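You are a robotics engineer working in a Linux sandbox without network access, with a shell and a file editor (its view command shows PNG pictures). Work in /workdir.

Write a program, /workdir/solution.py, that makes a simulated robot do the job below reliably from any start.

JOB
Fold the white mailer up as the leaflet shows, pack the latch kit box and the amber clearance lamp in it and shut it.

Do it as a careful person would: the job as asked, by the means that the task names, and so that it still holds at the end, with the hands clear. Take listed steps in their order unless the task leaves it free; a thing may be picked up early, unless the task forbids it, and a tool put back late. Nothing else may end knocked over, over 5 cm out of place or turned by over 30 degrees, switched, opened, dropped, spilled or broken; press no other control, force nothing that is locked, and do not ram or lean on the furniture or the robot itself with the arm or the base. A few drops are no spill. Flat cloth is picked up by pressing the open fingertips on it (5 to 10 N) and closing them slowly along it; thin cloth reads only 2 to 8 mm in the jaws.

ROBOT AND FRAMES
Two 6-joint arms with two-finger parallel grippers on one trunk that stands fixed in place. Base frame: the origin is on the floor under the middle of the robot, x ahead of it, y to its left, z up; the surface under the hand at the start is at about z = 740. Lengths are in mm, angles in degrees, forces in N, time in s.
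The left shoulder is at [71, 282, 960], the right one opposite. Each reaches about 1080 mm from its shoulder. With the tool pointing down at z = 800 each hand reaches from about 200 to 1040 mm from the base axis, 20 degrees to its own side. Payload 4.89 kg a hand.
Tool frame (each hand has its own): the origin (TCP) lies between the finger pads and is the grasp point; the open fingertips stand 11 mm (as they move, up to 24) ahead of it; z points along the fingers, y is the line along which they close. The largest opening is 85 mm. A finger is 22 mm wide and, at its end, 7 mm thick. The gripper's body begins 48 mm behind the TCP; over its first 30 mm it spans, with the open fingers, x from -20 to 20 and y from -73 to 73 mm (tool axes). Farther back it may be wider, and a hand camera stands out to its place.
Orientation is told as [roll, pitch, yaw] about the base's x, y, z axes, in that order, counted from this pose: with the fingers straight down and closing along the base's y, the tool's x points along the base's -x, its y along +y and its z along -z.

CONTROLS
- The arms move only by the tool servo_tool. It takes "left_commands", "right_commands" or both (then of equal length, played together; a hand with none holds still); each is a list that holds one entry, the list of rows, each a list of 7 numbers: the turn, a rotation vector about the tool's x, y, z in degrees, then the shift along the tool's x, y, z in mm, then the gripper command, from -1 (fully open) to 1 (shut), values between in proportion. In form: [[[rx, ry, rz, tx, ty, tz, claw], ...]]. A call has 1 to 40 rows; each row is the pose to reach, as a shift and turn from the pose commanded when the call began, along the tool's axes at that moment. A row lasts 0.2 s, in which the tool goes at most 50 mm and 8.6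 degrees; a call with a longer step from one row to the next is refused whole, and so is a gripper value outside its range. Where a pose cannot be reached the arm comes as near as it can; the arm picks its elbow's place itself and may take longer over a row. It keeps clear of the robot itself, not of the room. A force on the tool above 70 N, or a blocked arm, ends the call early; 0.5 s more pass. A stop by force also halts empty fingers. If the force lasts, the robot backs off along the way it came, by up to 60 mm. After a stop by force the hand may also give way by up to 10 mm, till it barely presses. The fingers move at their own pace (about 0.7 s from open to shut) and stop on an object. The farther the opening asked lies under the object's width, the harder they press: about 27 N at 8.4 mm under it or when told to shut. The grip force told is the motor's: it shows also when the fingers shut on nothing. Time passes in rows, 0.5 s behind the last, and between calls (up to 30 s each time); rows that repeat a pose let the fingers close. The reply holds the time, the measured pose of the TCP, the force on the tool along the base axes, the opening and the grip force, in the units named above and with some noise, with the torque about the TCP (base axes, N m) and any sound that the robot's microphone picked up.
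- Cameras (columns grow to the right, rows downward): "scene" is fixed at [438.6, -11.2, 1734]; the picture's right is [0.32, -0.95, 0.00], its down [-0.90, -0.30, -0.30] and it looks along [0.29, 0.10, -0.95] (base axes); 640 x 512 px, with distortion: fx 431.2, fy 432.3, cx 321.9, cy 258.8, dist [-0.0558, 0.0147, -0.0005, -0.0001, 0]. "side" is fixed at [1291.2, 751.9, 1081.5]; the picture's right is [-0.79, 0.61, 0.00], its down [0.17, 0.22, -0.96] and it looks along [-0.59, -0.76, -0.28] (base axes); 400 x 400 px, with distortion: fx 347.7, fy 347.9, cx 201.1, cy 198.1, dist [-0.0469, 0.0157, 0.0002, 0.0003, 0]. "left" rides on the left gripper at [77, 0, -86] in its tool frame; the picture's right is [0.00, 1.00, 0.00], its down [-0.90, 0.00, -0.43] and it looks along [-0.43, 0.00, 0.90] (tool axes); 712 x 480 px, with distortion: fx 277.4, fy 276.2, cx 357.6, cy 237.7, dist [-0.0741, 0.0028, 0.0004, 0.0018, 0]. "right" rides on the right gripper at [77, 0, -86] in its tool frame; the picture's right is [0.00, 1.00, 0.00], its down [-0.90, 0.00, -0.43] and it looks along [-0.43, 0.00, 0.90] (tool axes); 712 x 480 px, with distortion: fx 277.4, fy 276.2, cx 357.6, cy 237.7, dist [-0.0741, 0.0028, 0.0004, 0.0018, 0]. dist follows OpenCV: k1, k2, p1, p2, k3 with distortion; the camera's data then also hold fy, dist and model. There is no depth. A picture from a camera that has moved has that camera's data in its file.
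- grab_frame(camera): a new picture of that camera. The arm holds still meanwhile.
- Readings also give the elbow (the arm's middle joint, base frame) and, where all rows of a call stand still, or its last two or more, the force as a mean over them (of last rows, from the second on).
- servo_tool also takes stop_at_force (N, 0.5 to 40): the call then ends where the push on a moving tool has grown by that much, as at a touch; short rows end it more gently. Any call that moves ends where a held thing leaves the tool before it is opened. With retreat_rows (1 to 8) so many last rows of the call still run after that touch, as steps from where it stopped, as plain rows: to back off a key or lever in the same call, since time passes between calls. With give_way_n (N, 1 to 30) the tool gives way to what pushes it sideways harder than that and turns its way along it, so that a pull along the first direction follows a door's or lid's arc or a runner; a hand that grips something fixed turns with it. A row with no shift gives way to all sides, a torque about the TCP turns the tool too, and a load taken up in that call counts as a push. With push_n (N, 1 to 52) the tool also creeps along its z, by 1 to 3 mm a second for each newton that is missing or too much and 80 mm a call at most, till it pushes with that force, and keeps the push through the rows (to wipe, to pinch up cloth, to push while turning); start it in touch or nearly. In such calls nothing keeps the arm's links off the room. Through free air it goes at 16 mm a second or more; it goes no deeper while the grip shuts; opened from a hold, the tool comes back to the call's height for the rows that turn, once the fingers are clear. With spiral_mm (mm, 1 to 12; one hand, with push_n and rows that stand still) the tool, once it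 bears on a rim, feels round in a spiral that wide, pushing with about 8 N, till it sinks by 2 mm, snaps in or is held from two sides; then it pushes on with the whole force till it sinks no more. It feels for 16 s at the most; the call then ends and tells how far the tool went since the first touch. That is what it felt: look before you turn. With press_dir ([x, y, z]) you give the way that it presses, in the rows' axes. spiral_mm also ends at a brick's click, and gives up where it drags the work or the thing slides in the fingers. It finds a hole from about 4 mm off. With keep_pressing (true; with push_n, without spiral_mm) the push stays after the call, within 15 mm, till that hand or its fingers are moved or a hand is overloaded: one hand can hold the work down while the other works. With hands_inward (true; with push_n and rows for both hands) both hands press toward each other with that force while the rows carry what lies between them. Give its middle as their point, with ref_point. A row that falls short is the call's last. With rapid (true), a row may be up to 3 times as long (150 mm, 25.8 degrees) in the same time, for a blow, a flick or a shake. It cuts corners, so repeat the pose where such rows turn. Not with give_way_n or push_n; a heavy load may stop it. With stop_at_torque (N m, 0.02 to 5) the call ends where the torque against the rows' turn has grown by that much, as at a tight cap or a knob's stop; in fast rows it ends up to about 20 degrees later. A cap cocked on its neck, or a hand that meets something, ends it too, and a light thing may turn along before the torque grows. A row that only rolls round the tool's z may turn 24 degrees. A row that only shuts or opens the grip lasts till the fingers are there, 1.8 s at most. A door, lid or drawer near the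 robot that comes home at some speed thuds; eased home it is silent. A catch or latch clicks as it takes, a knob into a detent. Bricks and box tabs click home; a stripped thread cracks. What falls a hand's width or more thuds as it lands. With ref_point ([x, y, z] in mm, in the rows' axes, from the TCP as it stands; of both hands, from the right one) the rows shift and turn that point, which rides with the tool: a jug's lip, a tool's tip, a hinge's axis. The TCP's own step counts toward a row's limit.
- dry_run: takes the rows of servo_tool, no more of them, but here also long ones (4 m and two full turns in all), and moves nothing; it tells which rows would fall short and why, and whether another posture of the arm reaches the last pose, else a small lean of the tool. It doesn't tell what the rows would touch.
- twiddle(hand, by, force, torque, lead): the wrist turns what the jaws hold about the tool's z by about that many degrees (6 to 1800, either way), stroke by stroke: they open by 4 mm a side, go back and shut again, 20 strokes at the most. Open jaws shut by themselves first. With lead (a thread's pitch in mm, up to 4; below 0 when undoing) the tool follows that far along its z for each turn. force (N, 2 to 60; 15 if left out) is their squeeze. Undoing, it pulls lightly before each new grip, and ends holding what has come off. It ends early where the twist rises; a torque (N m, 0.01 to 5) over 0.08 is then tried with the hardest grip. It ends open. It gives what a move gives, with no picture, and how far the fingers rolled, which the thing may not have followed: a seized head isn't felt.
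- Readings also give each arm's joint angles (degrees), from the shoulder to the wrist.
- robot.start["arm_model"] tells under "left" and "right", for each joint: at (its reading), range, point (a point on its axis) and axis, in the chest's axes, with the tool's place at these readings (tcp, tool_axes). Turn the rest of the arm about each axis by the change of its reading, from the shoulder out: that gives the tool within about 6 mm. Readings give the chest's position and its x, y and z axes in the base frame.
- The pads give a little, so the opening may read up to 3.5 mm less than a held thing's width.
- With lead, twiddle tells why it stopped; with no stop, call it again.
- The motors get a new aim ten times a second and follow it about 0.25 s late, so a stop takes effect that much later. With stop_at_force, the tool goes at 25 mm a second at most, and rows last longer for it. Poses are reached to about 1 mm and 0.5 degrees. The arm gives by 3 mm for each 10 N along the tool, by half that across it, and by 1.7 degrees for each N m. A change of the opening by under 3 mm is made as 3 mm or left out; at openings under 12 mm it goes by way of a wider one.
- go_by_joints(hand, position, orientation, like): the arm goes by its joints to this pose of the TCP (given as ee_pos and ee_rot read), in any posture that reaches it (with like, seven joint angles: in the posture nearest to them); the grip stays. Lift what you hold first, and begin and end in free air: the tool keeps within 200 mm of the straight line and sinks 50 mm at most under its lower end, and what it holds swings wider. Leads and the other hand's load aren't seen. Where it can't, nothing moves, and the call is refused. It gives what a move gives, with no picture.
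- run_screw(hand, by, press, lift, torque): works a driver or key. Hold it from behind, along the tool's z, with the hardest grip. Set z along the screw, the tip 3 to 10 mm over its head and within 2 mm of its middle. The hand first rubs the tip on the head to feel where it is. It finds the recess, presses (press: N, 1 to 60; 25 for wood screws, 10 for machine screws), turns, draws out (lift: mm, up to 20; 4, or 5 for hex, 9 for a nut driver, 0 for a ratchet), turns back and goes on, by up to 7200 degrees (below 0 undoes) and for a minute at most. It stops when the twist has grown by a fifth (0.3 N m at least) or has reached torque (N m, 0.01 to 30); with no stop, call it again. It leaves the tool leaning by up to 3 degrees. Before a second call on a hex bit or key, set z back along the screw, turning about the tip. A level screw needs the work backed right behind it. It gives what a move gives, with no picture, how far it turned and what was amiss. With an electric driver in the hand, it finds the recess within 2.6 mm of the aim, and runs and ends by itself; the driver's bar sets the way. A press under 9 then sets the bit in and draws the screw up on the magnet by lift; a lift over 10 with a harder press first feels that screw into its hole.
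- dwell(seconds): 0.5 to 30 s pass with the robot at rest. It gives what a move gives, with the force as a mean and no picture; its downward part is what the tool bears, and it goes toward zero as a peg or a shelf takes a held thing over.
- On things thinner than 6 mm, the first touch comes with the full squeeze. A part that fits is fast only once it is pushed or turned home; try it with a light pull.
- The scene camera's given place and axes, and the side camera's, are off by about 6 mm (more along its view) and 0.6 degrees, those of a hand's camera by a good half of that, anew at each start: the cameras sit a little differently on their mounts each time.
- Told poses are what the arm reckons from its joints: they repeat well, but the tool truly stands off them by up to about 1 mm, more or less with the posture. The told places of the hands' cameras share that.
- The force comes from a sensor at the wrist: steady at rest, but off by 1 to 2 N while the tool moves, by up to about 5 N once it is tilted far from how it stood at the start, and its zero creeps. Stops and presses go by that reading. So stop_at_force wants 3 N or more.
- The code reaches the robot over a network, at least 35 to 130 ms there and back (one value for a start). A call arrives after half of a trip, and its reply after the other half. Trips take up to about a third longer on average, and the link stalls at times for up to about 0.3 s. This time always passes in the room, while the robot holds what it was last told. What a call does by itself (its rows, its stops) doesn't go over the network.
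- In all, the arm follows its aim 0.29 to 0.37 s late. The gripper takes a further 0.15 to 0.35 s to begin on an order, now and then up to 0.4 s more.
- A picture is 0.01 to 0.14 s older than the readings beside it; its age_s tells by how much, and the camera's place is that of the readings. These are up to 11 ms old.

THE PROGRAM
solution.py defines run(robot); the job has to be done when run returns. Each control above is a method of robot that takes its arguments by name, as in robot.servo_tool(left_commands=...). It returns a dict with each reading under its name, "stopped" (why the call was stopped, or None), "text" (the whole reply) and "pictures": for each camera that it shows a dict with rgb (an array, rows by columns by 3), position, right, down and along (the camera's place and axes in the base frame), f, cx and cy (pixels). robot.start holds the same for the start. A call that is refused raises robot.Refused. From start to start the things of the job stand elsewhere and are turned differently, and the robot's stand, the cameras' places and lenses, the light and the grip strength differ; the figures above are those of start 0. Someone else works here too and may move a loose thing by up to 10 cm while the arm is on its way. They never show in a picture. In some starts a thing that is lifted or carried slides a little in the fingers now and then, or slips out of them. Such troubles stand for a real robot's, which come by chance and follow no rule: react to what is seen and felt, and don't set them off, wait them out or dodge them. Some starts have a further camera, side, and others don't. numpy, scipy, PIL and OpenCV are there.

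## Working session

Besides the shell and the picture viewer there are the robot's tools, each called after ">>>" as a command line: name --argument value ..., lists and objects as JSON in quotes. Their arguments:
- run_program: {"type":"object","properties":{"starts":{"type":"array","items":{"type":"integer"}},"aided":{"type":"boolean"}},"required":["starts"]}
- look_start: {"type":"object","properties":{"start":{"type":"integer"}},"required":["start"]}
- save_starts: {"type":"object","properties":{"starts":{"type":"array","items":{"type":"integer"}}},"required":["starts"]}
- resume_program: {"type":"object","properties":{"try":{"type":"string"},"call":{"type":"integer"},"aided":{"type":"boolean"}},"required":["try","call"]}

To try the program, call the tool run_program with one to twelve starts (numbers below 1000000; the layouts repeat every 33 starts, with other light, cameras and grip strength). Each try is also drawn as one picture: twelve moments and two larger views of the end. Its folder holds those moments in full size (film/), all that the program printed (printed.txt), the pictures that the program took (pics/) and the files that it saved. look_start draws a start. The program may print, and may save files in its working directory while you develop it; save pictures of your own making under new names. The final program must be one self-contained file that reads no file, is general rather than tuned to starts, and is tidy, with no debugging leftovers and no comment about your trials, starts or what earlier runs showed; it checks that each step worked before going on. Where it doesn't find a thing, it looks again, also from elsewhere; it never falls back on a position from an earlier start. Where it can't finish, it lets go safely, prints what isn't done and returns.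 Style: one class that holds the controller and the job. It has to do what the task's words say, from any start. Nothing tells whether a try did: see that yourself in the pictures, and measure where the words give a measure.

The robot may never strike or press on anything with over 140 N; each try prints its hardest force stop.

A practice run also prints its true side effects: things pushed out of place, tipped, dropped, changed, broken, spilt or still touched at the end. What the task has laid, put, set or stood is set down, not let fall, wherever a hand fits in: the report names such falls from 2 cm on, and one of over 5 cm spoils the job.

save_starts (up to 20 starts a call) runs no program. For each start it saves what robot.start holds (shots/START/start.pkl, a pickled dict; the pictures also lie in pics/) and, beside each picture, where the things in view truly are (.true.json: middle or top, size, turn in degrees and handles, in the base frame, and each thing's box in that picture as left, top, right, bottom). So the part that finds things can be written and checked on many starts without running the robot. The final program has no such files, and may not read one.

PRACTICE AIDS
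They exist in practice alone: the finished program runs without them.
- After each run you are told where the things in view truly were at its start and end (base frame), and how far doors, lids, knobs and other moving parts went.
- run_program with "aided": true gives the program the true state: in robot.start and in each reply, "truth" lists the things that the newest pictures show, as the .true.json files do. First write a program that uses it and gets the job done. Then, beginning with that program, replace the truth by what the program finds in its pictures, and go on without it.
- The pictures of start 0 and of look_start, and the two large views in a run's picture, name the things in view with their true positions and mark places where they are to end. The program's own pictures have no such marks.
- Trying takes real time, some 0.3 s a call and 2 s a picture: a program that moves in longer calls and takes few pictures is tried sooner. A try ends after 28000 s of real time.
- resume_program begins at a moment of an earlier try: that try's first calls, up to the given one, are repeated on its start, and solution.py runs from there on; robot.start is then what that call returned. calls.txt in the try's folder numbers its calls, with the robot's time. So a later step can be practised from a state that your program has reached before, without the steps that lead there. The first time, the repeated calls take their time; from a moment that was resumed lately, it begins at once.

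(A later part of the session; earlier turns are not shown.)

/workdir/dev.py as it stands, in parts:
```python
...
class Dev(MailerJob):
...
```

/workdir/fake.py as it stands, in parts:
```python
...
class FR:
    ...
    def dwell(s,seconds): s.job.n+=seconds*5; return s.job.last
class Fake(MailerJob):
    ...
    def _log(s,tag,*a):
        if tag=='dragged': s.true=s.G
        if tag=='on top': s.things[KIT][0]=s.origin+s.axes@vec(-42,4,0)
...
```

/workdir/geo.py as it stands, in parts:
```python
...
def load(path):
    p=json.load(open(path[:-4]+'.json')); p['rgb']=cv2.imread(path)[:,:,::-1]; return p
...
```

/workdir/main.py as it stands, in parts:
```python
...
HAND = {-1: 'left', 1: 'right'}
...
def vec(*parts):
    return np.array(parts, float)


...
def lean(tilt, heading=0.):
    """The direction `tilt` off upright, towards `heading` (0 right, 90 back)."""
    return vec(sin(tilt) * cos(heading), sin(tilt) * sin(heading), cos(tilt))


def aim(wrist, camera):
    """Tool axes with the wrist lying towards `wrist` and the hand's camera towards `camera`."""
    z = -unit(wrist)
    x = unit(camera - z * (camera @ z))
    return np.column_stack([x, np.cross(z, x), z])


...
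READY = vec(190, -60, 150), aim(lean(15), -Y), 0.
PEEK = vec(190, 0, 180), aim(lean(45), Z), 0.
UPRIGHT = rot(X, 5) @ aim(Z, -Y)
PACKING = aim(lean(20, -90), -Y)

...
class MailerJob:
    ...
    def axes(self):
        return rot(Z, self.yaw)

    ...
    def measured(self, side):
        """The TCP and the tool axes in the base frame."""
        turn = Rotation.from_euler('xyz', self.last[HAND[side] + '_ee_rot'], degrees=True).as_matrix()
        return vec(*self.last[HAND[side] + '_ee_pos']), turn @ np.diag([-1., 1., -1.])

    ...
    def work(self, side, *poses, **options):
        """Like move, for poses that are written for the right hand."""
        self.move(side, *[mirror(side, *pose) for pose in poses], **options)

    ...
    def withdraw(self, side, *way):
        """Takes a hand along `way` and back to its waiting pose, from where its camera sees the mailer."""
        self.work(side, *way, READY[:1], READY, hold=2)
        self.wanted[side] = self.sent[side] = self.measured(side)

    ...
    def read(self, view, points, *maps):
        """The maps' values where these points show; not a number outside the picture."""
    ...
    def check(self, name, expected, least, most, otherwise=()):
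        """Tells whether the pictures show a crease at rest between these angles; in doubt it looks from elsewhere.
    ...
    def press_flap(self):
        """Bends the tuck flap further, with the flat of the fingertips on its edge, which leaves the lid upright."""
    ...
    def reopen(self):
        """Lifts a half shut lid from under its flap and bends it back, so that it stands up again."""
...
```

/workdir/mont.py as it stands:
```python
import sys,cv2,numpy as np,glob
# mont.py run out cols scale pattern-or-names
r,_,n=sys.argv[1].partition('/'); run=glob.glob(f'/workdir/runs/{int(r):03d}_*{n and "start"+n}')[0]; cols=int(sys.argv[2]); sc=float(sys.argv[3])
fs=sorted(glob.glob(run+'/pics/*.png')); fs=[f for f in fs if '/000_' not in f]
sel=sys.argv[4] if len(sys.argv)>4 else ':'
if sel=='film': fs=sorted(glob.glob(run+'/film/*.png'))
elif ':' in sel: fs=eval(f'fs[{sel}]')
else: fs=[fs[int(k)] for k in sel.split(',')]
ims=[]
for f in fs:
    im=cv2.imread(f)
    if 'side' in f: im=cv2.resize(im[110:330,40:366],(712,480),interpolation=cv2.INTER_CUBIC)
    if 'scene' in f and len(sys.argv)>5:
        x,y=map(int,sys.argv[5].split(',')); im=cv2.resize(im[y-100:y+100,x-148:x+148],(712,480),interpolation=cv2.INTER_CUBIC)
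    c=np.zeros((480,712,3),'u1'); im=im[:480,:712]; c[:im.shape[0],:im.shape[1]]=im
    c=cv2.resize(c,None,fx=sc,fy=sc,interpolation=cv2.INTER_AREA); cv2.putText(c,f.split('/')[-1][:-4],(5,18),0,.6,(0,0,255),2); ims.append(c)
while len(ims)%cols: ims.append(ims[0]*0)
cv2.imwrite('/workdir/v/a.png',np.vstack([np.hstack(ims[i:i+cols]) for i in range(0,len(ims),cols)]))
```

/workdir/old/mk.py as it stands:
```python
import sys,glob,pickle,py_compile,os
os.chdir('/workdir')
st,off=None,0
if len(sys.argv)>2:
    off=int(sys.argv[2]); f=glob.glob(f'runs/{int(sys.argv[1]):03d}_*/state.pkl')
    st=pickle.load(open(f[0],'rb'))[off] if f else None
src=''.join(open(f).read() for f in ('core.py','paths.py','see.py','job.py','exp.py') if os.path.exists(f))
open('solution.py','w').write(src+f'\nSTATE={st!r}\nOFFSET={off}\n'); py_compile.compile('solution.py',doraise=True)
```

```bash
cd /workdir && sed -n 720,1174p main.py
```

```text
        self.move(side, *[(hinged(pivot - 0.03 * a * out, out, rest + a, radius)[0],) for a in angles], hold=2)
        self._log('arc')

    def overbend(self, side, path, back):
        """Pushes a panel along `path`, lets the crease set, and follows the panel back over the last `back` poses."""
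        self.work(side, *path, hold=2)
        self._log('over', 1)
        self.last = self.robot.dwell(seconds=8)
        self.work(side, *path[:-back - 1:-1])

    @staticmethod
    def back_wall_pose(angle, inward=0.):
        """Behind the right wing, or `inward` on the way from there to the back wall, which is raised by `angle`."""
        radius = np.interp(inward, (0.4, 1), (np.interp(angle, (50, 110), (128, 108)), 48))
        pivot = vec(np.interp(inward, (0, 0.5), (108, 50)), 54, HALF_CARD)
        return against(*hinged(pivot, Y, angle, radius), aim(lean(np.interp(inward, (0, 0.6), (60, 10))), Z))

    def raise_back_wall(self):
        """Tips the floor up against the held back wall and lays it down again, so a finger fits under the lid."""
        rest = self.folds['back wall']
        if rest < 13:
            self.hold(1, 'back wall')
            self._now('back 1', 'base front back rfe lfe rout lout rtop ltop rin lin')
            self.break_crease(-1, (-35, -117.5), -Y, 171, -X, (rest, 56), 10)
            self.shift(-1, 0 * Z, hold=10)
            self.move(-1, (self.pose(-1)[0] + vec(0, -25, -8),), (vec(-35, -105, 100),), (vec(-35, -135, 70),),
                      (vec(0, -130, 130),), (vec(0, -38, 75), aim(lean(48, -90), -X)))
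            self.move(1, (self.pose(1)[0] + 20 * Z,), (vec(100, 88, 68),))
            self.move(-1, *[(vec(0, 57 - 101 * cos(a), 7.7 + 101 * sin(a)),) for a in span(30, 1, 5)])
            self.holding = -1, 'tipped floor'
            self.press(-1, 25)
            self.withdraw(1, (vec(175, 88, 110),))
            if not self.check('back wall', 20, 13, 60):
                return False
        else:
            self.hold(-1, 'floor')
        self._now('back 2', 'back lid rwing lwing rbe lbe flap')
        (x, y, _), axes = self.back_wall_pose(20)
        self.move(1, (vec(175, 100, 100), axes), (vec(175, y, 60),), (vec(175, y, 16),), (vec(x, y, 16),))
        path = [self.back_wall_pose(angle) for angle in span(20, 130, 6)]
        path += [self.back_wall_pose(130 + 8 * k, k) for k in span(0.1, 1, 0.1)]
        path += [self.back_wall_pose(angle, 1) for angle in span(142, 166, 4)]
        self.overbend(1, path, len(path) - 9)
        self.withdraw(1, (self.pose(1)[0] + 70 * X,))
        self.folds.update({'lid': -5, 'left back ear': -23, 'right back ear': -23})
        return self.check('back wall', 88, 75, 100)

    def break_front_wall(self):
        self.hold(-1, 'floor')
        self._now('front 1', 'front')
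        self.move(1, (vec(150, -130, 100), aim(Z, X)))
        self.break_crease(1, (-23, -117.5), -Y, 63, X, (self.folds['front wall'], 56), 12)
        tip = self.pose(1)[0] - 45 * Y
        self.withdraw(1, (tip,), (vec(100, tip[1], 110),))
        return self.check('front wall', 26, 19, 60)

    @staticmethod
    def front_wall_pose(angle):
        point, normal = hinged(vec(-50, -54, HALF_CARD), -Y, angle, np.interp(angle, (60, 125, 160), (46, 52, 44)))
        tip, axes = against(point, normal, aim(lean(np.interp(angle, (80, 137), (50, 10)), -90), X))
        return vec(*tip[:2], max(tip[2], 7.)), axes

    def raise_front_wall(self):
        self.hold(-1, 'side flap')
        self._now('front 2', 'front lfe rfe')
        path = [self.front_wall_pose(angle) for angle in span(15, 160, 8)]
        self.move(1, (vec(100, -145, 90), path[0][1]), (vec(-50, -145, 30),))
        self.move(1, (vec(-50, -140, 7),), step=10)
        self.overbend(1, path, 13)
        self.withdraw(1, (vec(-50, -110, 100),))
        self.folds.update({'left front ear': -18, 'right front ear': -18})
        return self.check('front wall', 88, 75, 100)

    @staticmethod
    def ear_pose(end, angle):
        """Outside an ear of the upright front (-1) or back (1) wall. It is pushed low down, lest the wall give."""
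        if end > 0:
            forward, outward = np.interp(angle, (20, 45, 110), (-8, 0, 32)), np.interp(angle, (20, 60, 125), (50, 54, 20))
        else:
            forward, outward = np.interp(angle, (40, 90), (15, 7)), 18
        height, radius = np.interp(angle, (45, 90), (13, 26)), np.interp(angle, (45, 90), (41, 36))
        point = vec(90, 54 * end, height) + radius * (cos(angle) * X - sin(angle) * end * Y)
        return against(point, sin(angle) * X + cos(angle) * end * Y, rot(X, forward) @ aim(lean(outward), -Y))

    def fold_ear(self, side, end):
        self.hold(-side, 'side flap' if side > 0 else 'astride')
        self._now('ear', 'lr'[side > 0] + 'fb'[end > 0] + 'e')
        path = [self.ear_pose(end, angle) for angle in span(-30, 155, 10)]
        tip, axes = path[0]
        if end > 0:
            self.work(side, (vec(200, tip[1] + 20, 100), axes), (tip + vec(60, 20, 10),), (tip + 20 * Y,))
        else:
            self.work(side, (tip + vec(0, -20, 80), axes), (tip + vec(0, -20, 20),), (tip - 20 * Y,))
        self.overbend(side, path, 10)
        self.withdraw(side, (path[10][0] + (vec(25, 0, 10) if end > 0 else vec(10, 0, 70)),))
        return self.check(f'{HAND[side]} {END[end]} ear', 87, 72, 100)

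    def square_wall(self, end):
        """Folding the ears leaves a wall leaning out; the left hand stands it up again."""
        self.hold(1, 'astride')
        self._now('nudge', END[end])
        axes = rot(X, -15 * end) @ aim(lean(55 if end > 0 else 18), -Y)
        path = [against(*hinged(vec(68, 54 * end, HALF_CARD), end * Y, angle, 42), axes) for angle in span(62, 96, 8)]
        tip = path[0][0]
        way = [(vec(200, tip[1], 100), axes), (vec(160, tip[1], 50),)] if end > 0 else [(tip + 60 * Z, axes)]
        self.work(-1, *way, *path, hold=3)
        self.withdraw(-1, *path[::-1], *way[::-1])
        return self.check(f'{END[end]} wall', 89, 82, 95)

    def break_side(self, side):
        name = f'{HAND[side]} inner wall'
        self.hold(-side, 'astride' if side < 0 else 'inside')
        self._now('side 1', 'rin lin')
        self.break_crease(side, (225 * side, 0), X * side, 65, -Y, (self.folds[name], 58), 9)
        self.withdraw(side, (self.pose(side)[0] * (side, 1, 1) + 45 * X,))
        return self.check(name, 23, 15, 55)

    def raise_side(self, side):
        """Stands the outer wall up from under the bent inner wall, and tips the inner wall over the ears."""
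        def tilted(tilt):
            return rot(X, 5) @ aim(lean(tilt), -Y)

        foot, crease, tip = vec(93.4, -20, HALF_CARD), vec(163.2, -20, HALF_CARD), vec(206, -20, 7.5)
        for _ in range(3):
            self.work(side, (tip + vec(44, 0, 45), tilted(50)))
            self.work(side, (tip + 39 * X,), step=12, hold=1)
            self.work(side, (tip,), step=5, stop_at_force=12)
            self._log('under', 1)
            if not self.last['stopped']:
                break
            caught = self.pose(side)[0] * (side, 1, 1) - crease
            self.overbend(side, [(crease + rot(-Y, angle) @ caught,) for angle in span(0, 48, 6)], 5)
        else:
            raise RuntimeError('the finger does not get under the side wall')
        path = [against(*hinged(hinged(foot, X, angle, 69.8)[0], X, angle + 36, 42 + angle / 10), tilted(50))
                for angle in span(0, 64, 8)]
        self.overbend(side, path, 7)
        path = [against(*hinged(foot, X, angle, 54), tilted(np.interp(angle, (60, 90), (56, 45))))
                for angle in span(21, 91, 7)]
        self.work(side, *path, step=12, hold=2)
        self._log('outer', 1)
        path = []
        for angle in span(0, 65, 9):
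            root = hinged(foot + 63 * Z, X, 90 + angle, 6.9)[0]
            point, normal = hinged(root, X, 112 + angle, np.interp(angle, (0, 60), (4, 9)))
            path.append(against(point - 2 * normal, normal, tilted(np.interp(angle, (0, 60), (30, 0)))))
        self.work(side, *path, hold=2)
        self._log('top', 1)

    def roll_side(self, side):
        """Rolls a side wall over the ears, pinches it double and presses its two tabs into the floor's slots."""
        def astride(inner, outer, height):
            return vec((inner + outer) / 2, -20, height), UPRIGHT, outer - inner

        self.hold(-side, 'astride' if side < 0 else 'ridge')
        self.raise_side(side)
        self.clicks = 0
        self.work(side, astride(72, 72, 71), astride(46, 108, 71), hold=3)
        self._log('open', 1)
        self.work(side, *[astride(*way) for way in ((46, 106, 62), (46, 102, 56), (50, 97, 46), (60, 96, 36))], step=5)
        for _ in range(3):
            self.work(side, astride(69, 96, 26), step=5, hold=2)
            self._log('down', 1)
            self.work(side, astride(79, 95.5, 29), astride(90, 90, 32), step=1, hold=4)
            self._log('shut', 1)
            self.work(side, astride(90, 90, 28), astride(78, 102, 28), hold=2)
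            self.work(side, astride(78, 102, 80), astride(86, 86, 80), hold=2)
            self.work(side, astride(86, 86, 69))
            self.press(side, 26, first=2.)
            if self.clicks < 2:
                self.press(side, 14, limit=6.)
            self._log('home', 1)
            self.work(side, astride(86, 86, 80))
            if self.clicks >= 2:
                break
            self.work(side, astride(60, 104, 80), hold=3)
            self.work(side, astride(60, 100, 40), step=5)
        self.withdraw(side, (vec(86, -20, 100),))
        locked = {f'{HAND[side]} {name}': angle for name, angle in LOCKED.items()}
        self.folds.update(locked)
        if not self.check(f'{HAND[side]} outer wall', 89.6, 80, 92) or self.clicks < 2:
            return False
        self.folds.update(locked)
        self.locked |= set(locked)
        return self.locate()

    # ---------------------------------------------------------------- packing

    def grasp_axes(self, side, centre, along):
        """Tool axes for a grasp across a thing, pitched as for packing if that is in reach, else further."""
        home = unit((self.local(vec(60, -420 * side, 0)) - centre) * (1, 1, 0))
        along = along * np.sign(along @ home)
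        aside = np.cross(Z, along) * np.sign(np.cross(Z, along) @ home)
        for pitch, roll in ((20, 0), (32, 0), (45, 0), (30, 10), (45, 12), (55, 20)):
            axes = aim(cos(roll) * (cos(pitch) * Z + sin(pitch) * along) + sin(roll) * aside, along)
            if self.reaches(side, (centre + 80 * Z, axes, 85), (centre + 7 * Z - 12 * home, axes, 70)):
                return axes, (pitch, roll) == (20, 0)
        raise RuntimeError('a thing lies out of reach')

    def pick(self, thing, seen):
        """Takes a thing off the bench and tells whether it is held as packing wants it."""
        side, width = THINGS[thing]['side'], THINGS[thing]['width']
        for _ in range(4):
            centre = seen[0]
            axes, handy = self.grasp_axes(side, *seen)
            self.move(side, (centre + 80 * Z, axes, 85), hold=2)
            seen = self.spot(self.look(HAND[side]), thing, centre, 170, 1.) or self.find(thing)
            self._seen(thing, seen)
            if np.linalg.norm(seen[0] - centre) < 15 and np.linalg.norm(self.pose(side)[0][:2] - centre[:2]) < 5:
                break
        else:
            raise RuntimeError(f'the {thing} is not seen well enough')
        axes, handy = self.grasp_axes(side, *seen)
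        tip = seen[0] + Z * (3 + sag(axes, width))
        self.move(side, (tip + 24 * Z, axes, width + 22))
        self.feel_to(side, tip)
        self.grip(side, width - 12)
        self._log('grip')
        if abs(self.opening(side) - width) > 7:
            raise RuntimeError(f'the {thing} is not between the fingers')
        self.carrying = thing
        self.shift(side, 25 * Z, step=12)
        return handy

    def set_down(self, thing, tip, clearance):
        side = THINGS[thing]['side']
        self.feel_to(side, tip - 5 * Z, 5, slack=20)
        self._log('down')
        self.carrying = None
        self.grip(side, THINGS[thing]['width'] + clearance)

    def lay_down(self, thing, place):
        """Sets a thing on the bench, pointing at the arm that has it."""
        side = THINGS[thing]['side']
        tip, axes, _ = self.pose(side)
        home = self.local(vec(60, -420 * side, 0)) - place
        level = np.cross(axes[:, 1], Z) * np.sign(np.cross(axes[:, 1], Z) @ axes[:, 0])
        turn = np.degrees(np.arctan2(np.cross(level, home)[2], level @ home))
        self.move(side, (place + tip[2] * Z, rot(Z, turn) @ axes), step=25)
        self.set_down(thing, place + (tip[2] - 25) * Z, 22)
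        self.shift(side, 90 * Z)

    def look_in(self, thing):
        """The middle of a thing that lies on the mailer's floor, or None."""
        side = THINGS[thing]['side']
        self.move(side, (vec(THINGS[thing]['slot'], -22, 170), aim(Z, -Y), 85), hold=2)
        seen = self.spot(self.locate()[side > 0], thing, 0 * X, 100, 1., 2 * HALF_CARD)
        self._seen(thing, seen)
        self.withdraw(side)
        return seen[0] if seen else None

    def fetch(self, thing):
        """Brings a thing low over the bench and sets it down in the mailer. A far one is first laid nearer."""
        side, slot, gate, aside = (THINGS[thing][key] for key in ('side', 'slot', 'gate', 'aside'))
        seen = self.find(thing)
        self.work(side, (vec(260, -20, 140),))
        if not self.pick(thing, seen):
            self.lay_down(thing, vec(*aside, 0))
            if not self.pick(thing, (vec(*aside, 0), self.pose(side)[1][:, 0] * (1, 1, 0))):
                raise RuntimeError(f'the {thing} is not held well')
        self.fetched.add(thing)
        x, y, z = self.pose(side)[0]
        self.move(side, (vec(side * max(side * x, side * gate[0]), y, z),), (vec(*gate, z), PACKING), step=25, hold=2)
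        tip = self.pose(side)[0]
        held = self.spot(self.locate()[side > 0], thing, tip, 70, 1., tip[2] - 7)
        self._seen(thing, held)
        if not held or np.linalg.norm((held[0] - tip)[:2]) > 8:
            raise RuntimeError(f'the {thing} has shifted in the fingers')
        place = vec(slot, 3.5, 7 + 2 * HALF_CARD)
        self.move(side, (vec(*gate, 90),), (vec(gate[0], 0, 90),), (vec(slot, 0, 90),), (place + vec(0, -2, 72),), step=25)
        self.feel_to(side, place + 20 * Z, 5)
        self.set_down(thing, place, 7)
        self.move(side, (place + vec(0, -4, 30),), (vec(slot, -20, 100),))

    def pack(self, thing):
        """Packs a thing, unless it lies in the mailer already, and moves it clear of the wings' and the flap's way."""
        side, berth = THINGS[thing]['side'], vec(THINGS[thing]['berth'], 4, 0)
        self.release()
        at = self.look_in(thing) if thing in self.fetched else None
        if at is None:
            self.fetch(thing)
            at = self.look_in(thing)
        if at is not None and (np.abs(at - berth) > (9, 7, 1)).any():
            self.hold(-side, 'ridge')
            top = at + Z * (18 + 2 * HALF_CARD + sag(PACKING))
            self.move(side, (at + vec(0, -15, 110), PACKING, 0), (top + 10 * Z,))
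            self.press(side, 7, first=8.)
            self._log('on top')
            self.shift(side, 1.08 * (berth - at), step=5, hold=2)
            self._log('dragged')
            self.shift(side, vec(0, -20, 90))
            self.withdraw(side)
            self.release()
            at = self.look_in(thing)
        return at is not None and (np.abs(at - berth) <= (9, 7, 1)).all()

    # ---------------------------------------------------------------- shutting

    @staticmethod
    def wing_pose(angle):
        point = vec(82, 57.5, 114) + 44 * (cos(angle) * X - sin(angle) * Y)
        axes = rot(X, np.interp(angle, (30, 150), (0, 24))) @ aim(lean(20), -Y)
        return against(point, sin(angle) * X + cos(angle) * Y, axes)

    def fold_wing(self, side):
        self.hold(-side, 'ridge')
        self._now('wing', 'lr'[side > 0] + 'wing')
        path = [self.wing_pose(angle) for angle in span(-15, 163, 10)]
        tip, axes = path[0]
        self.work(side, (vec(200, tip[1] + 10, 120), axes), (tip + 10 * Y,))
        self.overbend(side, path, 10)
        self.withdraw(side)
        return self.check(f'{HAND[side]} wing', 95, 87, 105)

    @staticmethod
    def flap_crease(lid):
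        """The middle of the tuck flap's crease, with the lid turned forward from upright by `lid`."""
        return hinged(vec(0, 54, 64.4), Y, 90 + lid, 104.5)[0]

    def twist_flap(self):
        """A push would only tip the lid, so the left hand pinches the tuck flap and twists it about its crease."""
        self.hold(1, 'ridge')
        self._now('flap', 'flap lid')
        path = []
        for angle in span(self.folds['tuck flap'], 88, 8):
            lid = self.folds['lid'] - (angle - self.folds['tuck flap']) / 8
            out = hinged(0, Y, 90 + lid + angle, 1.)[0]
            path.append((self.flap_crease(lid) + 35 * X + 26 * out, aim(out, X)))
        tip, axes = path[0]
        self.work(-1, (vec(170, -20, 255), axes), (tip - 60 * axes[:, 2], axes, 44))
        self.feel_to(-1, tip * (-1, 1, 1), 6)
        self.grip(-1, 0)
        self._log('pinched')
        self.overbend(-1, path, 5)
        self.grip(-1, 30)
        tip, axes = path[-5]
        self.withdraw(-1, (tip - 50 * axes[:, 2],), (vec(170, -30, 220),))
        return self.check('tuck flap', 50, 38, 70)

    def press_flap(self):
        """Bends the tuck flap further, with the flat of the fingertips on its edge, which leaves the lid upright."""
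        self.hold(1, 'ridge')
        self._now('press', 'flap lid')
        lid, path = self.folds['lid'], []
        for angle in span(35, 120, 8):
            radius, behind = (58.5, 3) if lid + angle < 90 else (44.5, -11)
            point = hinged(self.flap_crease(lid), Y, 90 + lid + angle, radius)[0]
            path.append((point + vec(15, behind, HALF_CARD), aim(Z, -Y)))
        tip, axes = path[0]
        self.work(-1, (vec(150, -20, 250), axes), (tip + 25 * Z,))
        self.overbend(-1, path, len(path))
        self.withdraw(-1, (tip + 15 * Z,), (vec(150, -20, 235),))
        return self.check('tuck flap', 63, 54, 80)

    def tuck_pose(self, lid, flap, radius, gap=None):
        """One fingertip on the tuck flap and, unless an opening is given, the other on the lid."""
        point, normal = hinged(self.flap_crease(lid), Y, 90 + lid + flap, radius)
        _, front, height = point + normal * HALF_CARD
        gap = gap or 54 - ((height - 64.4) * sin(lid) - HALF_CARD) / cos(lid) - front
        return vec(15, front + gap / 2, height), aim(Z, X), gap

    def reopen(self):
        """Lifts a half shut lid from under its flap and bends it back, so that it stands up again."""
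        self._now('reopen', 'flap lid')
        axes, path = aim(lean(60, -90), X), []
        for lid in span(40, -42, 8):
            point, normal = hinged(vec(0, 54, 64.4), Y, 90 + lid, 85)
            path.append(against(point, -normal, axes))
        self.work(-1, (vec(60, -150, 110), axes, 0), (vec(0, -140, 55),), (vec(0, -72, 55),), (vec(0, -64, 100),), step=20)
        self.overbend(-1, path, 6)
        self.withdraw(-1, (vec(0, -60, 170),))
        self.folds['lid'] = -5
        return self.check('tuck flap', 50, 38, 70)

    def shut(self):
        """The fingers straddle the flap's crease: one bends the flap in past the front wall, the other lowers the lid."""
        self.release()
        self.hold(1, 'ridge')
        if self.folds['lid'] > 15 and not (self.reopen() and self.press_flap()):
            return False
        self._now('shut', 'flap lid')
        tip, axes, gap = self.tuck_pose(-6, 48, 44, 60)
        self.work(-1, (vec(150, -20, 250), axes), (tip + 40 * Z, axes, gap))
        self.work(-1, *[self.tuck_pose(-6, flap, 40, gap) for flap in span(48, 112, 10)], hold=2)
        self._log('down', 1)
        path = [self.tuck_pose(lid, 115, 26) for lid in span(0, 70, 4)]
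        self.grip(-1, path[0][2])
        self._log('narrow', 1)
        (_, y, _), axes, gap = path[-1]
        self.work(-1, *path, (vec(15, y, 70),), (vec(15, y, 67),), step=4, hold=2)
        self._log('in', 1)
        y += gap / 2 - 48
        self.work(-1, (vec(15, y + 3, 67), axes, 84), hold=3)
        self.work(-1, (vec(15, y, 62),), step=2, hold=2)
        self._log('low', 1)
        self.work(-1, (vec(15, y, 90),), (vec(18, -38, 90), axes, 0), hold=2)
        self.work(-1, (vec(18, -38, 68),), step=4)
        self.press(-1, 15)
        self._log('pressed', 1)
        self.withdraw(-1, (vec(18, -38, 110),))
        self.release()
        self.folds['tuck flap'] = 89
        return self.check('lid', 91, 85, 92, {'tuck flap': 43})

    # ---------------------------------------------------------------- the job

    def plan(self):
        """The steps in the leaflet's order; each tells whether it worked."""
        steps = [('choose a place', self.choose_place), ('lay the lamp aside', self.clear_lamp),
                 ('lay the blank ready', self.slide), ('check the cameras', self.calibrate),
                 ('raise the back wall', self.raise_back_wall), ('bend the front wall', self.break_front_wall),
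                 ('raise the front wall', self.raise_front_wall)]
        steps += [(f'fold the {HAND[side]} {END[end]} ear', self.fold_ear, side, end)
                  for side in (1, -1) for end in (1, -1)]
        steps += [(f'square the {END[end]} wall', self.square_wall, end) for end in END]
        for side, hand in HAND.items():
            steps += [(f'bend the {hand} wall', self.break_side, side), (f'lock the {hand} wall', self.roll_side, side)]
        steps += [(f'pack the {thing}', self.pack, thing) for thing in THINGS]
        steps += [(f'fold the {HAND[side]} wing', self.fold_wing, side) for side in (1, -1)]
        return steps + [('bend the tuck flap', self.twist_flap), ('fold the tuck flap', self.press_flap),
                        ('shut the lid', self.shut)]

    def safely(self, step, *arguments):
        """What a step returns, or False if it runs into trouble."""
        try:
            return step(*arguments)
        except (RuntimeError, self.robot.Refused) as trouble:
            print('Trouble:', trouble)
            self._trouble()
            self.troubled = True
            return False

    def attempt(self, step, *arguments):
        if self.troubled:
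            self.leave()
            self.troubled = False
            if self.calibrated and self.safely(self.restore) is False:
                return False
        return self.safely(step, *arguments)

    def run(self):
        steps = self.plan()
        for number, (what, *step) in enumerate(steps):
            self._step(what)
            if not any(self.attempt(*step) for _ in range(4)):
                print('Not done:', ', '.join(what for what, *_ in steps[number:]))
                break
        else:
            print('The mailer is folded, packed and shut.')
        self._step('END')
        self.leave()


def run(robot):
    MailerJob(robot).run()
```

```bash
cd /workdir && cat dev.py lib.py && cat t4.py && ls runs | tail -30
```

```text
import pickle, time, traceback
np.set_printoptions(precision=1, suppress=True, linewidth=200)
SHORT = lambda n: ''.join(w[0] for w in n.split()[:-1]).upper() + n.split()[-1]


class Dev(MailerJob):
    def __init__(self, robot):
        super().__init__(robot)
        self.states, self.T, self.log, self.npic = {}, {}, [], [0]
        if STATE: self.__dict__.update(pickle.loads(STATE))

    def plan(self):
        steps = super().plan(); names = [s[0] for s in steps]
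        a = names.index(FIRST) if FIRST else 0
        return steps[a:names.index(LAST) + 1 if LAST else None]

    def run(self):
        super().run()
        pickle.dump(self.log, open('log.pkl', 'wb'))

    def attempt(self, step, *a):
        self.tries = getattr(self, 'tries', 0) + 1
        if self.tries > TRIES: return False
        ok = super().attempt(step, *a)
        if not ok: print('  FAILED', step.__name__, a)
        return ok

    def leave(self):
        if LAST and self.ended: return
        super().leave()

    def _step(self, what):
        self.tries = 0; self.ended = what == 'END'
        n = self.robot._n - 1 + OFFSET
        keep = ('origin', 'yaw', 'wanted', 'sent', 'gap', 'folds', 'mounts', 'holding', 'carrying', 'goal', 'locked', 'calibrated', 'fetched', 'troubled')
        self.states[what] = self.states[n] = n, what, pickle.dumps({k: self.__dict__[k] for k in keep if k in self.__dict__})
        pickle.dump(self.states, open('state.pkl', 'wb')); pickle.dump(self.log, open('log.pkl', 'wb'))
        print(f'== {what} #{n} t={self.last.get("clock", 0):.0f}')

    def look(self, camera):
        grab = self.robot.grab_frame
        r = grab(camera=camera)
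        self.T.update({t['name'].replace('white mailer ', '').replace('lid wing', 'wing'): t for t in r.get('truth', [])})
        class R: grab_frame = staticmethod(lambda camera: r)
        robot, self.robot = self.robot, R
        try: view = super().look(camera)
        finally: self.robot = robot
        view['index'] = self.npic[0]; self.npic[0] += 1
        return view

    def true_frame(self):
        T = self.T
        A, B = ([(0, 0)], [T['white mailer']['centre'][:2]]) if 'white mailer' in T else ([], [])
        flat = lambda n: n in T and abs(T[n]['now']) < 2
        piv = {'front wall': (0, -53.9), 'back wall': (0, 53.9), 'left outer wall': (-93.4, 0), 'right outer wall': (93.4, 0)}
        for sd, k in (('left', -1), ('right', 1)):
            if flat(sd + ' outer wall'): piv[sd + ' wall top'] = (k * 156.3, 0); piv[sd + ' inner wall'] = (k * 163.2, 0)
            if flat('front wall'): piv[sd + ' front ear'] = (k * 89.8, -86.2)
            if flat('back wall'):
                piv[sd + ' back ear'] = (k * 89.8, 86.3); piv['lid'] = (0, 116.9)
        for n, p in piv.items():
            if n in T: A.append(p); B.append(T[n]['pivot'][:2])
        if len(A) < 2: return None
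        A, B = np.array(A) @ [1, 1j], np.array(B) @ [1, 1j]
        r = np.sum((B - B.mean()) * np.conj(A - A.mean())); r /= abs(r); c = B.mean() - r * A.mean()
        return vec(c.real, c.imag, np.degrees(np.angle(r)))

    def fit(self, views, *a, **k):
        entry = dict(kind='fit', total=self.npic, views=[(v['index'], v['camera']) for v in views], origin=self.origin.copy(), yaw=self.yaw, folds=dict(self.folds),
                     mounts={c: m.copy() for c, m in self.mounts.items()}, a=a, k=k, truth=self.true_frame(), angles={n: t['now'] for n, t in self.T.items() if 'now' in t})
        self.log.append(entry)
        return super().fit(views, *a, **k)

    def _fitted(self, folds, hits, misses, doubt, total):
        t = self.true_frame()
        err = '' if t is None else f'ERR {(self.origin - vec(*t[:2], 0))[:2] @ self.axes[:2, :2]} {(self.yaw - t[2] + 180) % 360 - 180:.1f}'
        if t is not None and not VERBOSE and np.linalg.norm(self.origin[:2] - t[:2]) < 1.5 and np.abs(total[:3]).max() < 2 and misses < 0.1 * hits: return
        print(f'   fit {self.origin[:2]} {self.yaw:.1f} moved {total[:3]} n {hits}/{misses} sd {doubt.max():.2f}', err)
        if np.abs(total[-18:]).max() > 0.1: print('   mounts', *[np.round(m, 2).tolist() for m in self.mounts.values()], self.origin[2])

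    def locate(self, *a, **k):
        self.T = {}
        return super().locate(*a, **k)

    def survey(self):
        self.T = {}
        return super().survey()

    def check(self, name, expected, *a, **k):
        ok = super().check(name, expected, *a, **k)
        if not ok and LENIENT:
            print('   CHECK WOULD FAIL', name); self.folds[name] = self.T.get(name, {}).get('now', expected); return True
        return ok

    def _scanned(self, name, angles, scores, lead):
        self.log.append(dict(kind='scan', name=name, scores=scores))
        print(f'   scan {name}: {angles[scores.argmax()]:.1f} lead {lead:.0f} true', self.T.get(name, {}).get('now'), self.angles())

    def angles(self):
        return ' '.join(f"{SHORT(n)}={t['now']:.0f}/{self.folds.get(n, 0):.0f}" for n, t in sorted(self.T.items()) if 'now' in t and (abs(t['now'] - self.folds.get(n, 0)) > 2.5))

    def _log(self, tag, look=0):
        extra = ''
        if look and LOOK:
            self.T = {}
            for cam in ('scene', 'side', 'left', 'right'):
                try: self.look(cam)
                except self.robot.Refused: pass
            extra = self.angles()
        print('  ', tag, *[f"{HAND[s][0]} {self.pose(s, True)[0]} F{self.force(s)} g{self.opening(s):.1f}" for s in HAND if np.linalg.norm(self.pose(s)[0] - mirror(s, READY[0])[0]) > 20], extra)

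    def _note(self, *a):
        if not VERBOSE and a[0] in ('search', 'blob'): return
        print('  ', *[round(float(x), 1) if isinstance(x, (float, np.floating)) else x for x in a])

    def _seen(self, thing, seen):
        t = self.T.get(thing)
        print('   seen', thing, seen and (seen[0][:2], round(np.degrees(np.arctan2(seen[1][1], seen[1][0])) % 180, 1)),
              'true', t and (self.local(vec(*t['centre'])), round((t['yaw'] - self.yaw) % 180, 1), t.get('tilt')))

    def _reply(self):
        stop = self.last['stopped']
        if stop and 'as was asked' not in stop: print('   !!', stop)
        for l in self.last['text'].split('\n'):
            if 'heard' in l or 'reach' in l: print('   **', l)

    def _trouble(self):
        print('   at', ' < '.join(f'{f.name}:{f.lineno}' for f in traceback.extract_tb(__import__('sys').exc_info()[2])[::-1]))
        self._log('trouble', 1)

    def _now(self, *a, **k): pass


def run(robot):
    global CAMS
    CAMS = list(robot.start['pictures']) if not OFFSET else ['side']
    import sys, io
    real = sys.stdout; sys.stdout = open('dev.txt', 'w', buffering=1)
    try: Dev(robot).run()
    finally:
        sys.stdout = real
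        L = open('dev.txt').read().splitlines()
        print('\n'.join(l[:110] for l in L if l.startswith(('Trouble', '  FAILED', 'Not done', 'The mailer')))[:500])
"""offline use of main.py's vision"""
import pickle,glob,json,numpy as np,cv2
from geo import load,start,truth
STATE=None;OFFSET=0;FIRST=LAST=None;LOOK=LENIENT=False;VERBOSE=True;TRIES=9
exec(open('/workdir/main.py').read()+open('/workdir/dev.py').read())
class FR:
    start=start(0); Refused=ValueError; _n=1
    def grab_frame(s,camera): return {'pictures':{camera:s.pic}}
def job():
    return Dev(FR())
def view(s,p,cam=None):
    if isinstance(p,str): cam=p[:-4].split('_')[-1]; p=load(p)
    s.robot.pic=p; return s.look(cam)
def pix(s,v,P):
    h,w=v['rgb'].shape[:2]; U,V=np.meshgrid(np.arange(w,dtype='f4'),np.arange(h,dtype='f4'))
    u,vv=s.read(dict(v,U=U,V=V),P[None],'U','V'); return np.c_[u[0],vv[0]]
def draw(s,v,folds=None,reach=2,k=1.3):
    im=cv2.resize(np.ascontiguousarray(v['rgb'][:480,:,::-1]),None,fx=k,fy=k)
    found=s.match(v,folds or s.folds,reach)[0][1]
    read=s.read; every=[]
    s.read=lambda v,P,*m:(every.append(P[:,25]),read(v,P,*m))[1]; s.match(v,folds or s.folds,reach); del s.read
    for P,col in ((every[0] if every else [],(0,0,255)),(found,(0,255,0))):
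      if len(P):
        for q in pix(s,v,P):
          if np.isfinite(q).all(): cv2.circle(im,tuple(np.int32((q+.5)*k*16-8)),16,col,-1,cv2.LINE_AA,4)
    c=np.zeros((int(480*k),int(712*k)+1,3),'u1'); c[:im.shape[0],:im.shape[1]]=im[:c.shape[0],:c.shape[1]]; return c
def sheet(ims,cols,f='/workdir/v/a.png'):
    ims=list(ims)
    while len(ims)%cols: ims.append(ims[0]*0)
    cv2.imwrite(f,np.vstack([np.hstack(ims[i:i+cols]) for i in range(0,len(ims),cols)]))
from lib import *
import sys,io,contextlib
bad=0;n=0;errs={}
for k in range(33):
    for cam in ('scene','left','right'):
        f=glob.glob(f'shots/{k}/pics/*{cam}.png')[0]; T={t['name']:t for t in (lambda j:j if isinstance(j,list) else j.get('things',j))(json.load(open(f[:-4]+'.true.json')))}
        s=job(); v=view(s,f)
        for th in THINGS:
            with contextlib.redirect_stdout(io.StringIO()): r=s.spot(v,th,s.local(BENCH),560,2.)
            if r:
                p=s.origin+s.axes@r[0]
                e=np.linalg.norm(p[:2]-T[th]['centre'][:2]) if th in T else -1
                errs.setdefault((cam,th),[]).append(e)
                if e>25 or e<0: print(k,cam,th,p,e)
            elif th in T: errs.setdefault((cam,th,'miss'),[]).append(k)
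for k,e in errs.items(): print(k,len(e),np.round(np.median(e),1),np.round(max(e),1))
for f,p in [('runs/047_start20/pics/025_scene.png',(408,-92))]+[(f,(381,-88)) for f in sorted(glob.glob('runs/047_start35/pics/*scene.png'))[4:6]]+[(f,(589,-37)) for f in sorted(glob.glob('runs/047_start22/pics/*right.png'))[1:3]]:
    s=job(); v=view(s,f); r=s.spot(v,LAMP,s.local(vec(*p,0)),170,2. if 'scene' in f else 1.); print(f,r and s.origin+s.axes@r[0],p)
038_start0
039_start0
040_start0
041_start1
042_start1
043_start2
043_start6
044_start2
045_start2
046_start2
047_start20
047_start22
047_start29
047_start35
048_start16
048_start20
048_start22
048_start23
048_start3
048_start30
048_start4
048_start5
048_start7
048_start8
049_start5
050_start5
051_start5
052_start5
053_start5
054_start5
```

```bash
cd /workdir && python3 - <<'E'
s=open('main.py').read()
s=s.replace('''PEEK = vec(190, 0, 180), aim(lean(45), Z), 0.
''','''PEEK = vec(190, 0, 180), aim(lean(45), Z), 0.
ALOFT = vec(130, 80, 280), aim(lean(20), X), 0.
''')
s=s.replace('''    def twist_flap(self):
''','''    def check_flap(self, expected, least):
        """The tuck flap stands too high to be seen from the waiting pose, so the left hand looks at it from above."""
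        self.work(-1, (vec(130, 0, 270),), ALOFT, hold=3)
        bent = self.check('tuck flap', expected, least, 80)
        self.withdraw(-1)
        return bent

    def twist_flap(self):
''')
s=s.replace('''        self.withdraw(-1, (tip - 50 * axes[:, 2],), (vec(170, -30, 220),))
        return self.check('tuck flap', 50, 38, 70)
''','''        self.work(-1, (tip - 50 * axes[:, 2],), (vec(130, -30, 250), None, 0))
        return self.check_flap(50, 38)
''')
s=s.replace('''        self.withdraw(-1, (tip + 15 * Z,), (vec(150, -20, 235),))
        return self.check('tuck flap', 63, 54, 80)
''','''        self.work(-1, (tip + 25 * Z,))
        return self.check_flap(63, 54)
''')
s=s.replace('''        self.folds['lid'] = -5
        return self.check('tuck flap', 50, 38, 70)
''','''        self.folds['tuck flap'] = 50
        return not self.check('lid', 0, 15, 70)
''')
s=s.replace('''        if self.folds['lid'] > 15 and not (self.reopen() and self.press_flap()):
            return False
''','''        if self.folds['lid'] > 15 and not self.reopen() or self.folds['tuck flap'] < 54 and not self.press_flap():
            return False
''')
open('main.py','w').write(s)
E
cat > x5.py <<'E'

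_plan = Dev.plan
def plan(self):
    self.wanted = {side: self.measured(side) for side in HAND}; self.sent = dict(self.wanted)
    print(self.check_flap(50, 38), self.folds['tuck flap'], self.folds['lid'])
    def wait():
        for _ in range(3): self.last = self.robot.dwell(seconds=30)
        self._log('waited', 1)
        return True
    return _plan(self) + [('wait', wait)]
Dev.plan = plan
E
python3 - <<'E'
import pickle
S=pickle.load(open('/workdir/runs/048_start5/state.pkl','rb'))
print([(k,v[0]) for k,v in S.items() if isinstance(k,str)])
st=pickle.loads(S['shut the lid'][2]); print(st['holding'],st['folds'])
E
python3 mk.py 48/5 "shut" to="shut" tries=2 look x=x5.py
```

```text
[('choose a place', 0), ('lay the lamp aside', 2), ('lay the blank ready', 18), ('check the cameras', 58), ('raise the back wall', 69), ('bend the front wall', 123), ('raise the front wall', 158), ('fold the right back ear', 182), ('fold the right front ear', 190), ('fold the left back ear', 198), ('fold the left front ear', 222), ('square the front wall', 230), ('square the back wall', 235), ('bend the left wall', 240), ('lock the left wall', 259), ('bend the right wall', 289), ('lock the right wall', 325), ('pack the latch kit box', 355), ('pack the amber clearance lamp', 413), ('fold the right wing', 437), ('fold the left wing', 461), ('fold the tuck flap', 487), ('shut the lid', 498), ('END', 664)]
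(1, 'ridge') {'floor': 0.0, 'front wall': np.float64(89.13749532956759), 'back wall': np.float64(89.02585068902245), 'lid': np.float64(-5.4714665760786545), 'tuck flap': np.float64(33.515364698618804), 'left front ear': 89.5, 'left back ear': 89.5, 'left outer wall': 89.6, 'left wall top': 92.7, 'left inner wall': 86.7, 'left wing': np.float64(93.36061375912766), 'right front ear': 89.5, 'right back ear': 89.5, 'right outer wall': 89.6, 'right wall top': 92.7, 'right inner wall': 86.7, 'right wing': np.float64(93.55983432564086)}
resume 048_start5 498 shut the lid
```

>>> resume_program --try "048_start5" --call 498 --aided true

```text
start 5: the program ran to its end; ended at 1147 s after 87 calls; force stops 0; side effects: none; picture: runs/055_start5/film.png
truly, at the start (base frame, mm): white mailer middle [750.0, 62.0, 741.0], turned -152.0 degrees; latch kit box middle [987.0, 317.0, 749.0], turned -139.0 degrees; white mailer inside top [752.0, 58.0, 743.0], turned -152.0 degrees; amber clearance lamp middle [558.0, -171.0, 749.0], turned -153.0 degrees; white mailer right lid wing middle [736.0, -137.0, 741.0], turned to 0.0 degrees (shut 90.0, open 0.0); white mailer right back ear middle [689.0, -66.0, 741.0], turned to 0.0 degrees (shut 90.0, open 0.0); white mailer right inner wall middle [578.0, -29.0, 741.0], turned to 0.0 degrees (shut 90.0, open 0.0); white mailer right wall top middle [608.0, -13.0, 741.0], turned to 0.0 degrees (shut 90.0, open 0.0); white mailer right outer wall middle [639.0, 3.0, 741.0], turned to -0.0 degrees (shut 90.0, open 0.0); white mailer lid middle [829.0, -88.0, 741.0], turned to -0.0 degrees (shut 90.0, open 0.0); white mailer back wall middle [790.0, -14.0, 741.0], turned to -0.0 degrees (shut 90.0, open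 0.0); white mailer tuck flap middle [867.0, -159.0, 741.0], turned to -0.0 degrees (shut 90.0, open 0.0); brown bullet plug middle [656.0, -372.0, 746.0], turned 45.0 degrees; white mailer right front ear middle [610.0, 83.0, 741.0], turned to -0.0 degrees (shut 90.0, open 0.0); white mailer front wall middle [710.0, 137.0, 741.0], turned to 0.0 degrees (shut 90.0, open 0.0); white mailer left front ear middle [811.0, 190.0, 741.0], turned to -0.0 degrees (shut 90.0, open 0.0)
truly, at the end (base frame, mm): white mailer left wall top middle [671.0, 72.0, 804.0], turned to 92.6 degrees (shut 90.0, open 0.0); white mailer right wall top middle [621.0, -101.0, 804.0], turned to 93.2 degrees (shut 90.0, open 0.0); white mailer left outer wall middle [672.0, 75.0, 773.0], turned to 89.6 degrees (shut 90.0, open 0.0); white mailer right outer wall middle [620.0, -104.0, 773.0], turned to 89.6 degrees (shut 90.0, open 0.0); white mailer left lid wing middle [670.0, 62.0, 779.0], turned to 93.9 degrees (shut 90.0, open 0.0); white mailer left inner wall middle [670.0, 68.0, 773.0], turned to 86.7 degrees (shut 90.0, open 0.0); white mailer right lid wing middle [625.0, -92.0, 779.0], turned to 93.5 degrees (shut 90.0, open 0.0); white mailer right inner wall middle [622.0, -98.0, 773.0], turned to 86.2 degrees (shut 90.0, open 0.0); white mailer lid middle [647.0, -15.0, 802.0], turned to 91.4 degrees (shut 90.0, open 0.0); white mailer front wall middle [594.0, 1.0, 773.0], turned to 89.4 degrees (shut 90.0, open 0.0); white mailer tuck flap middle [597.0, 0.0, 772.0], turned to 88.1 degrees (shut 90.0, open 0.0); white mailer back wall middle [698.0, -29.0, 773.0], turned to 91.0 degrees (shut 90.0, open 0.0); brown bullet plug middle [656.0, -372.0, 746.0], turned 45.0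 degrees; brown bullet plug middle [634.0, -395.0, 746.0], turned 45.0 degrees; green bullet plug middle [617.0, -411.0, 746.0], turned 45.0 degrees; green bullet plug middle [595.0, -433.0, 746.0], turned 45.0 degrees
truly, parts that move: white mailer right lid wing turns from 90 (shut) to 0 (open) degrees: 0 at the start, 0 to 93.6 on the way, 93.5 at the end; white mailer right back ear turns from 90 (shut) to 0 (open) degrees: 0 at the start, 0 to 0 on the way, 0 at the end; white mailer right inner wall turns from 90 (shut) to 0 (open) degrees: 0 at the start, 0 to 86.2 on the way, 86.2 at the end; white mailer right wall top turns from 90 (shut) to 0 (open) degrees: 0 at the start, 0 to 93.3 on the way, 93.2 at the end; white mailer right outer wall turns from 90 (shut) to 0 (open) degrees: -0 at the start, -0 to 90.4 on the way, 89.6 at the end; white mailer lid turns from 90 (shut) to 0 (open) degrees: -0 at the start, -7.3 to 91.5 on the way, 91.4 at the end; white mailer back wall turns from 90 (shut) to 0 (open) degrees: -0 at the start, -0 to 91.2 on the way, 91 at the end; white mailer tuck flap turns from 90 (shut) to 0 (open) degrees: -0 at the start, -0 to 118.9 on the way, 88.1 at the end
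The mailer is folded, packed and shut.
```

```bash
cd /workdir && cat runs/055_start5/dev.txt | cut -c1-220; ls runs/055_start5/pics | head -60; python3 mont.py 55 4 0.55 0:24
```

```text
   scan tuck flap: 55.0 lead 38 true 49.9 
True 49.69536837866134 -5.128709470760913
== shut the lid #503 t=941
   !! stopped in row 3 (right hand): the held thing left the tool; the commanded pose is now the measured one
   !! stopped in row 3 (right hand): the held thing left the tool; the commanded pose is now the measured one
   held r [ 95.4 -12.4  62.5] F[ 8.2 -1.9 25.3] g50.9 
   over l [-15.   11.7 151.9] F[-1.  -1.1  1.9] g0.0 r [ 96.5 -11.7  62.5] F[ 7.3 -1.8 25.3] g50.9 Tflap=118/45
   scan tuck flap: 75.0 lead 33 true 69.9 Tflap=70/63
   down l [-15.7  56.3 157.9] F[-0.2 -0.2  2.6] g60.5 r [ 96.6 -11.8  62.7] F[ 4.7 -1.4 24.7] g50.9 Tflap=111/71
   narrow l [-15.5  56.6 158.6] F[-0.2 -1.1  2.9] g26.2 r [ 96.8 -11.6  62.5] F[ 4.4 -1.6 24.9] g50.9 Tflap=119/71
   in l [-16.   -3.4  71.9] F[-0.4  2.6 11.2] g78.1 r [ 96.7 -11.6  62.4] F[ 4.1 -1.4 24.2] g50.9 Bwall=91/89 lid=62/-5 Tflap=119/71
   low l [-15.9 -15.   63.8] F[-0.4  0.5  5.9] g85.1 r [ 96.7 -11.6  62.4] F[ 4.  -1.  24.2] g50.9 Bwall=91/89 lid=83/-5 Tflap=96/71
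   pressed l [-17.9 -37.6  61.2] F[-2.2 -2.5 14.4] g0.0 r [ 96.4 -11.6  62.3] F[ 3.3 -0.9 23.8] g50.9 lid=92/-5 Tflap=88/71
   !! stopped in row 4 (right hand): the held thing left the tool; the commanded pose is now the measured one
   scan lid: 92.0 lead 124 true 91.4 Bwall=91/88
== wait #578 t=1053
   waited 
The mailer is folded, packed and shut.
== END #585 t=1146
554_scene.json
554_scene.png
556_left.json
556_left.png
557_right.json
557_right.png
558_scene.json
558_scene.png
563_left.json
563_left.png
564_right.json
564_right.png
565_scene.json
565_scene.png
575_left.json
575_left.png
576_right.json
576_right.png
577_scene.json
577_scene.png
580_scene.json
580_scene.png
581_side.json
581_side.png
582_left.json
582_left.png
583_right.json
583_right.png
588_left.json
588_left.png
589_right.json
589_right.png
590_scene.json
590_scene.png
594_scene.json
594_scene.png
595_side.json
595_side.png
596_left.json
596_left.png
597_right.json
597_right.png
599_scene.json
599_scene.png
600_side.json
600_side.png
601_left.json
601_left.png
602_right.json
602_right.png
605_scene.json
605_scene.png
606_side.json
606_side.png
607_left.json
607_left.png
608_right.json
608_right.png
611_scene.json
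611_scene.png
```

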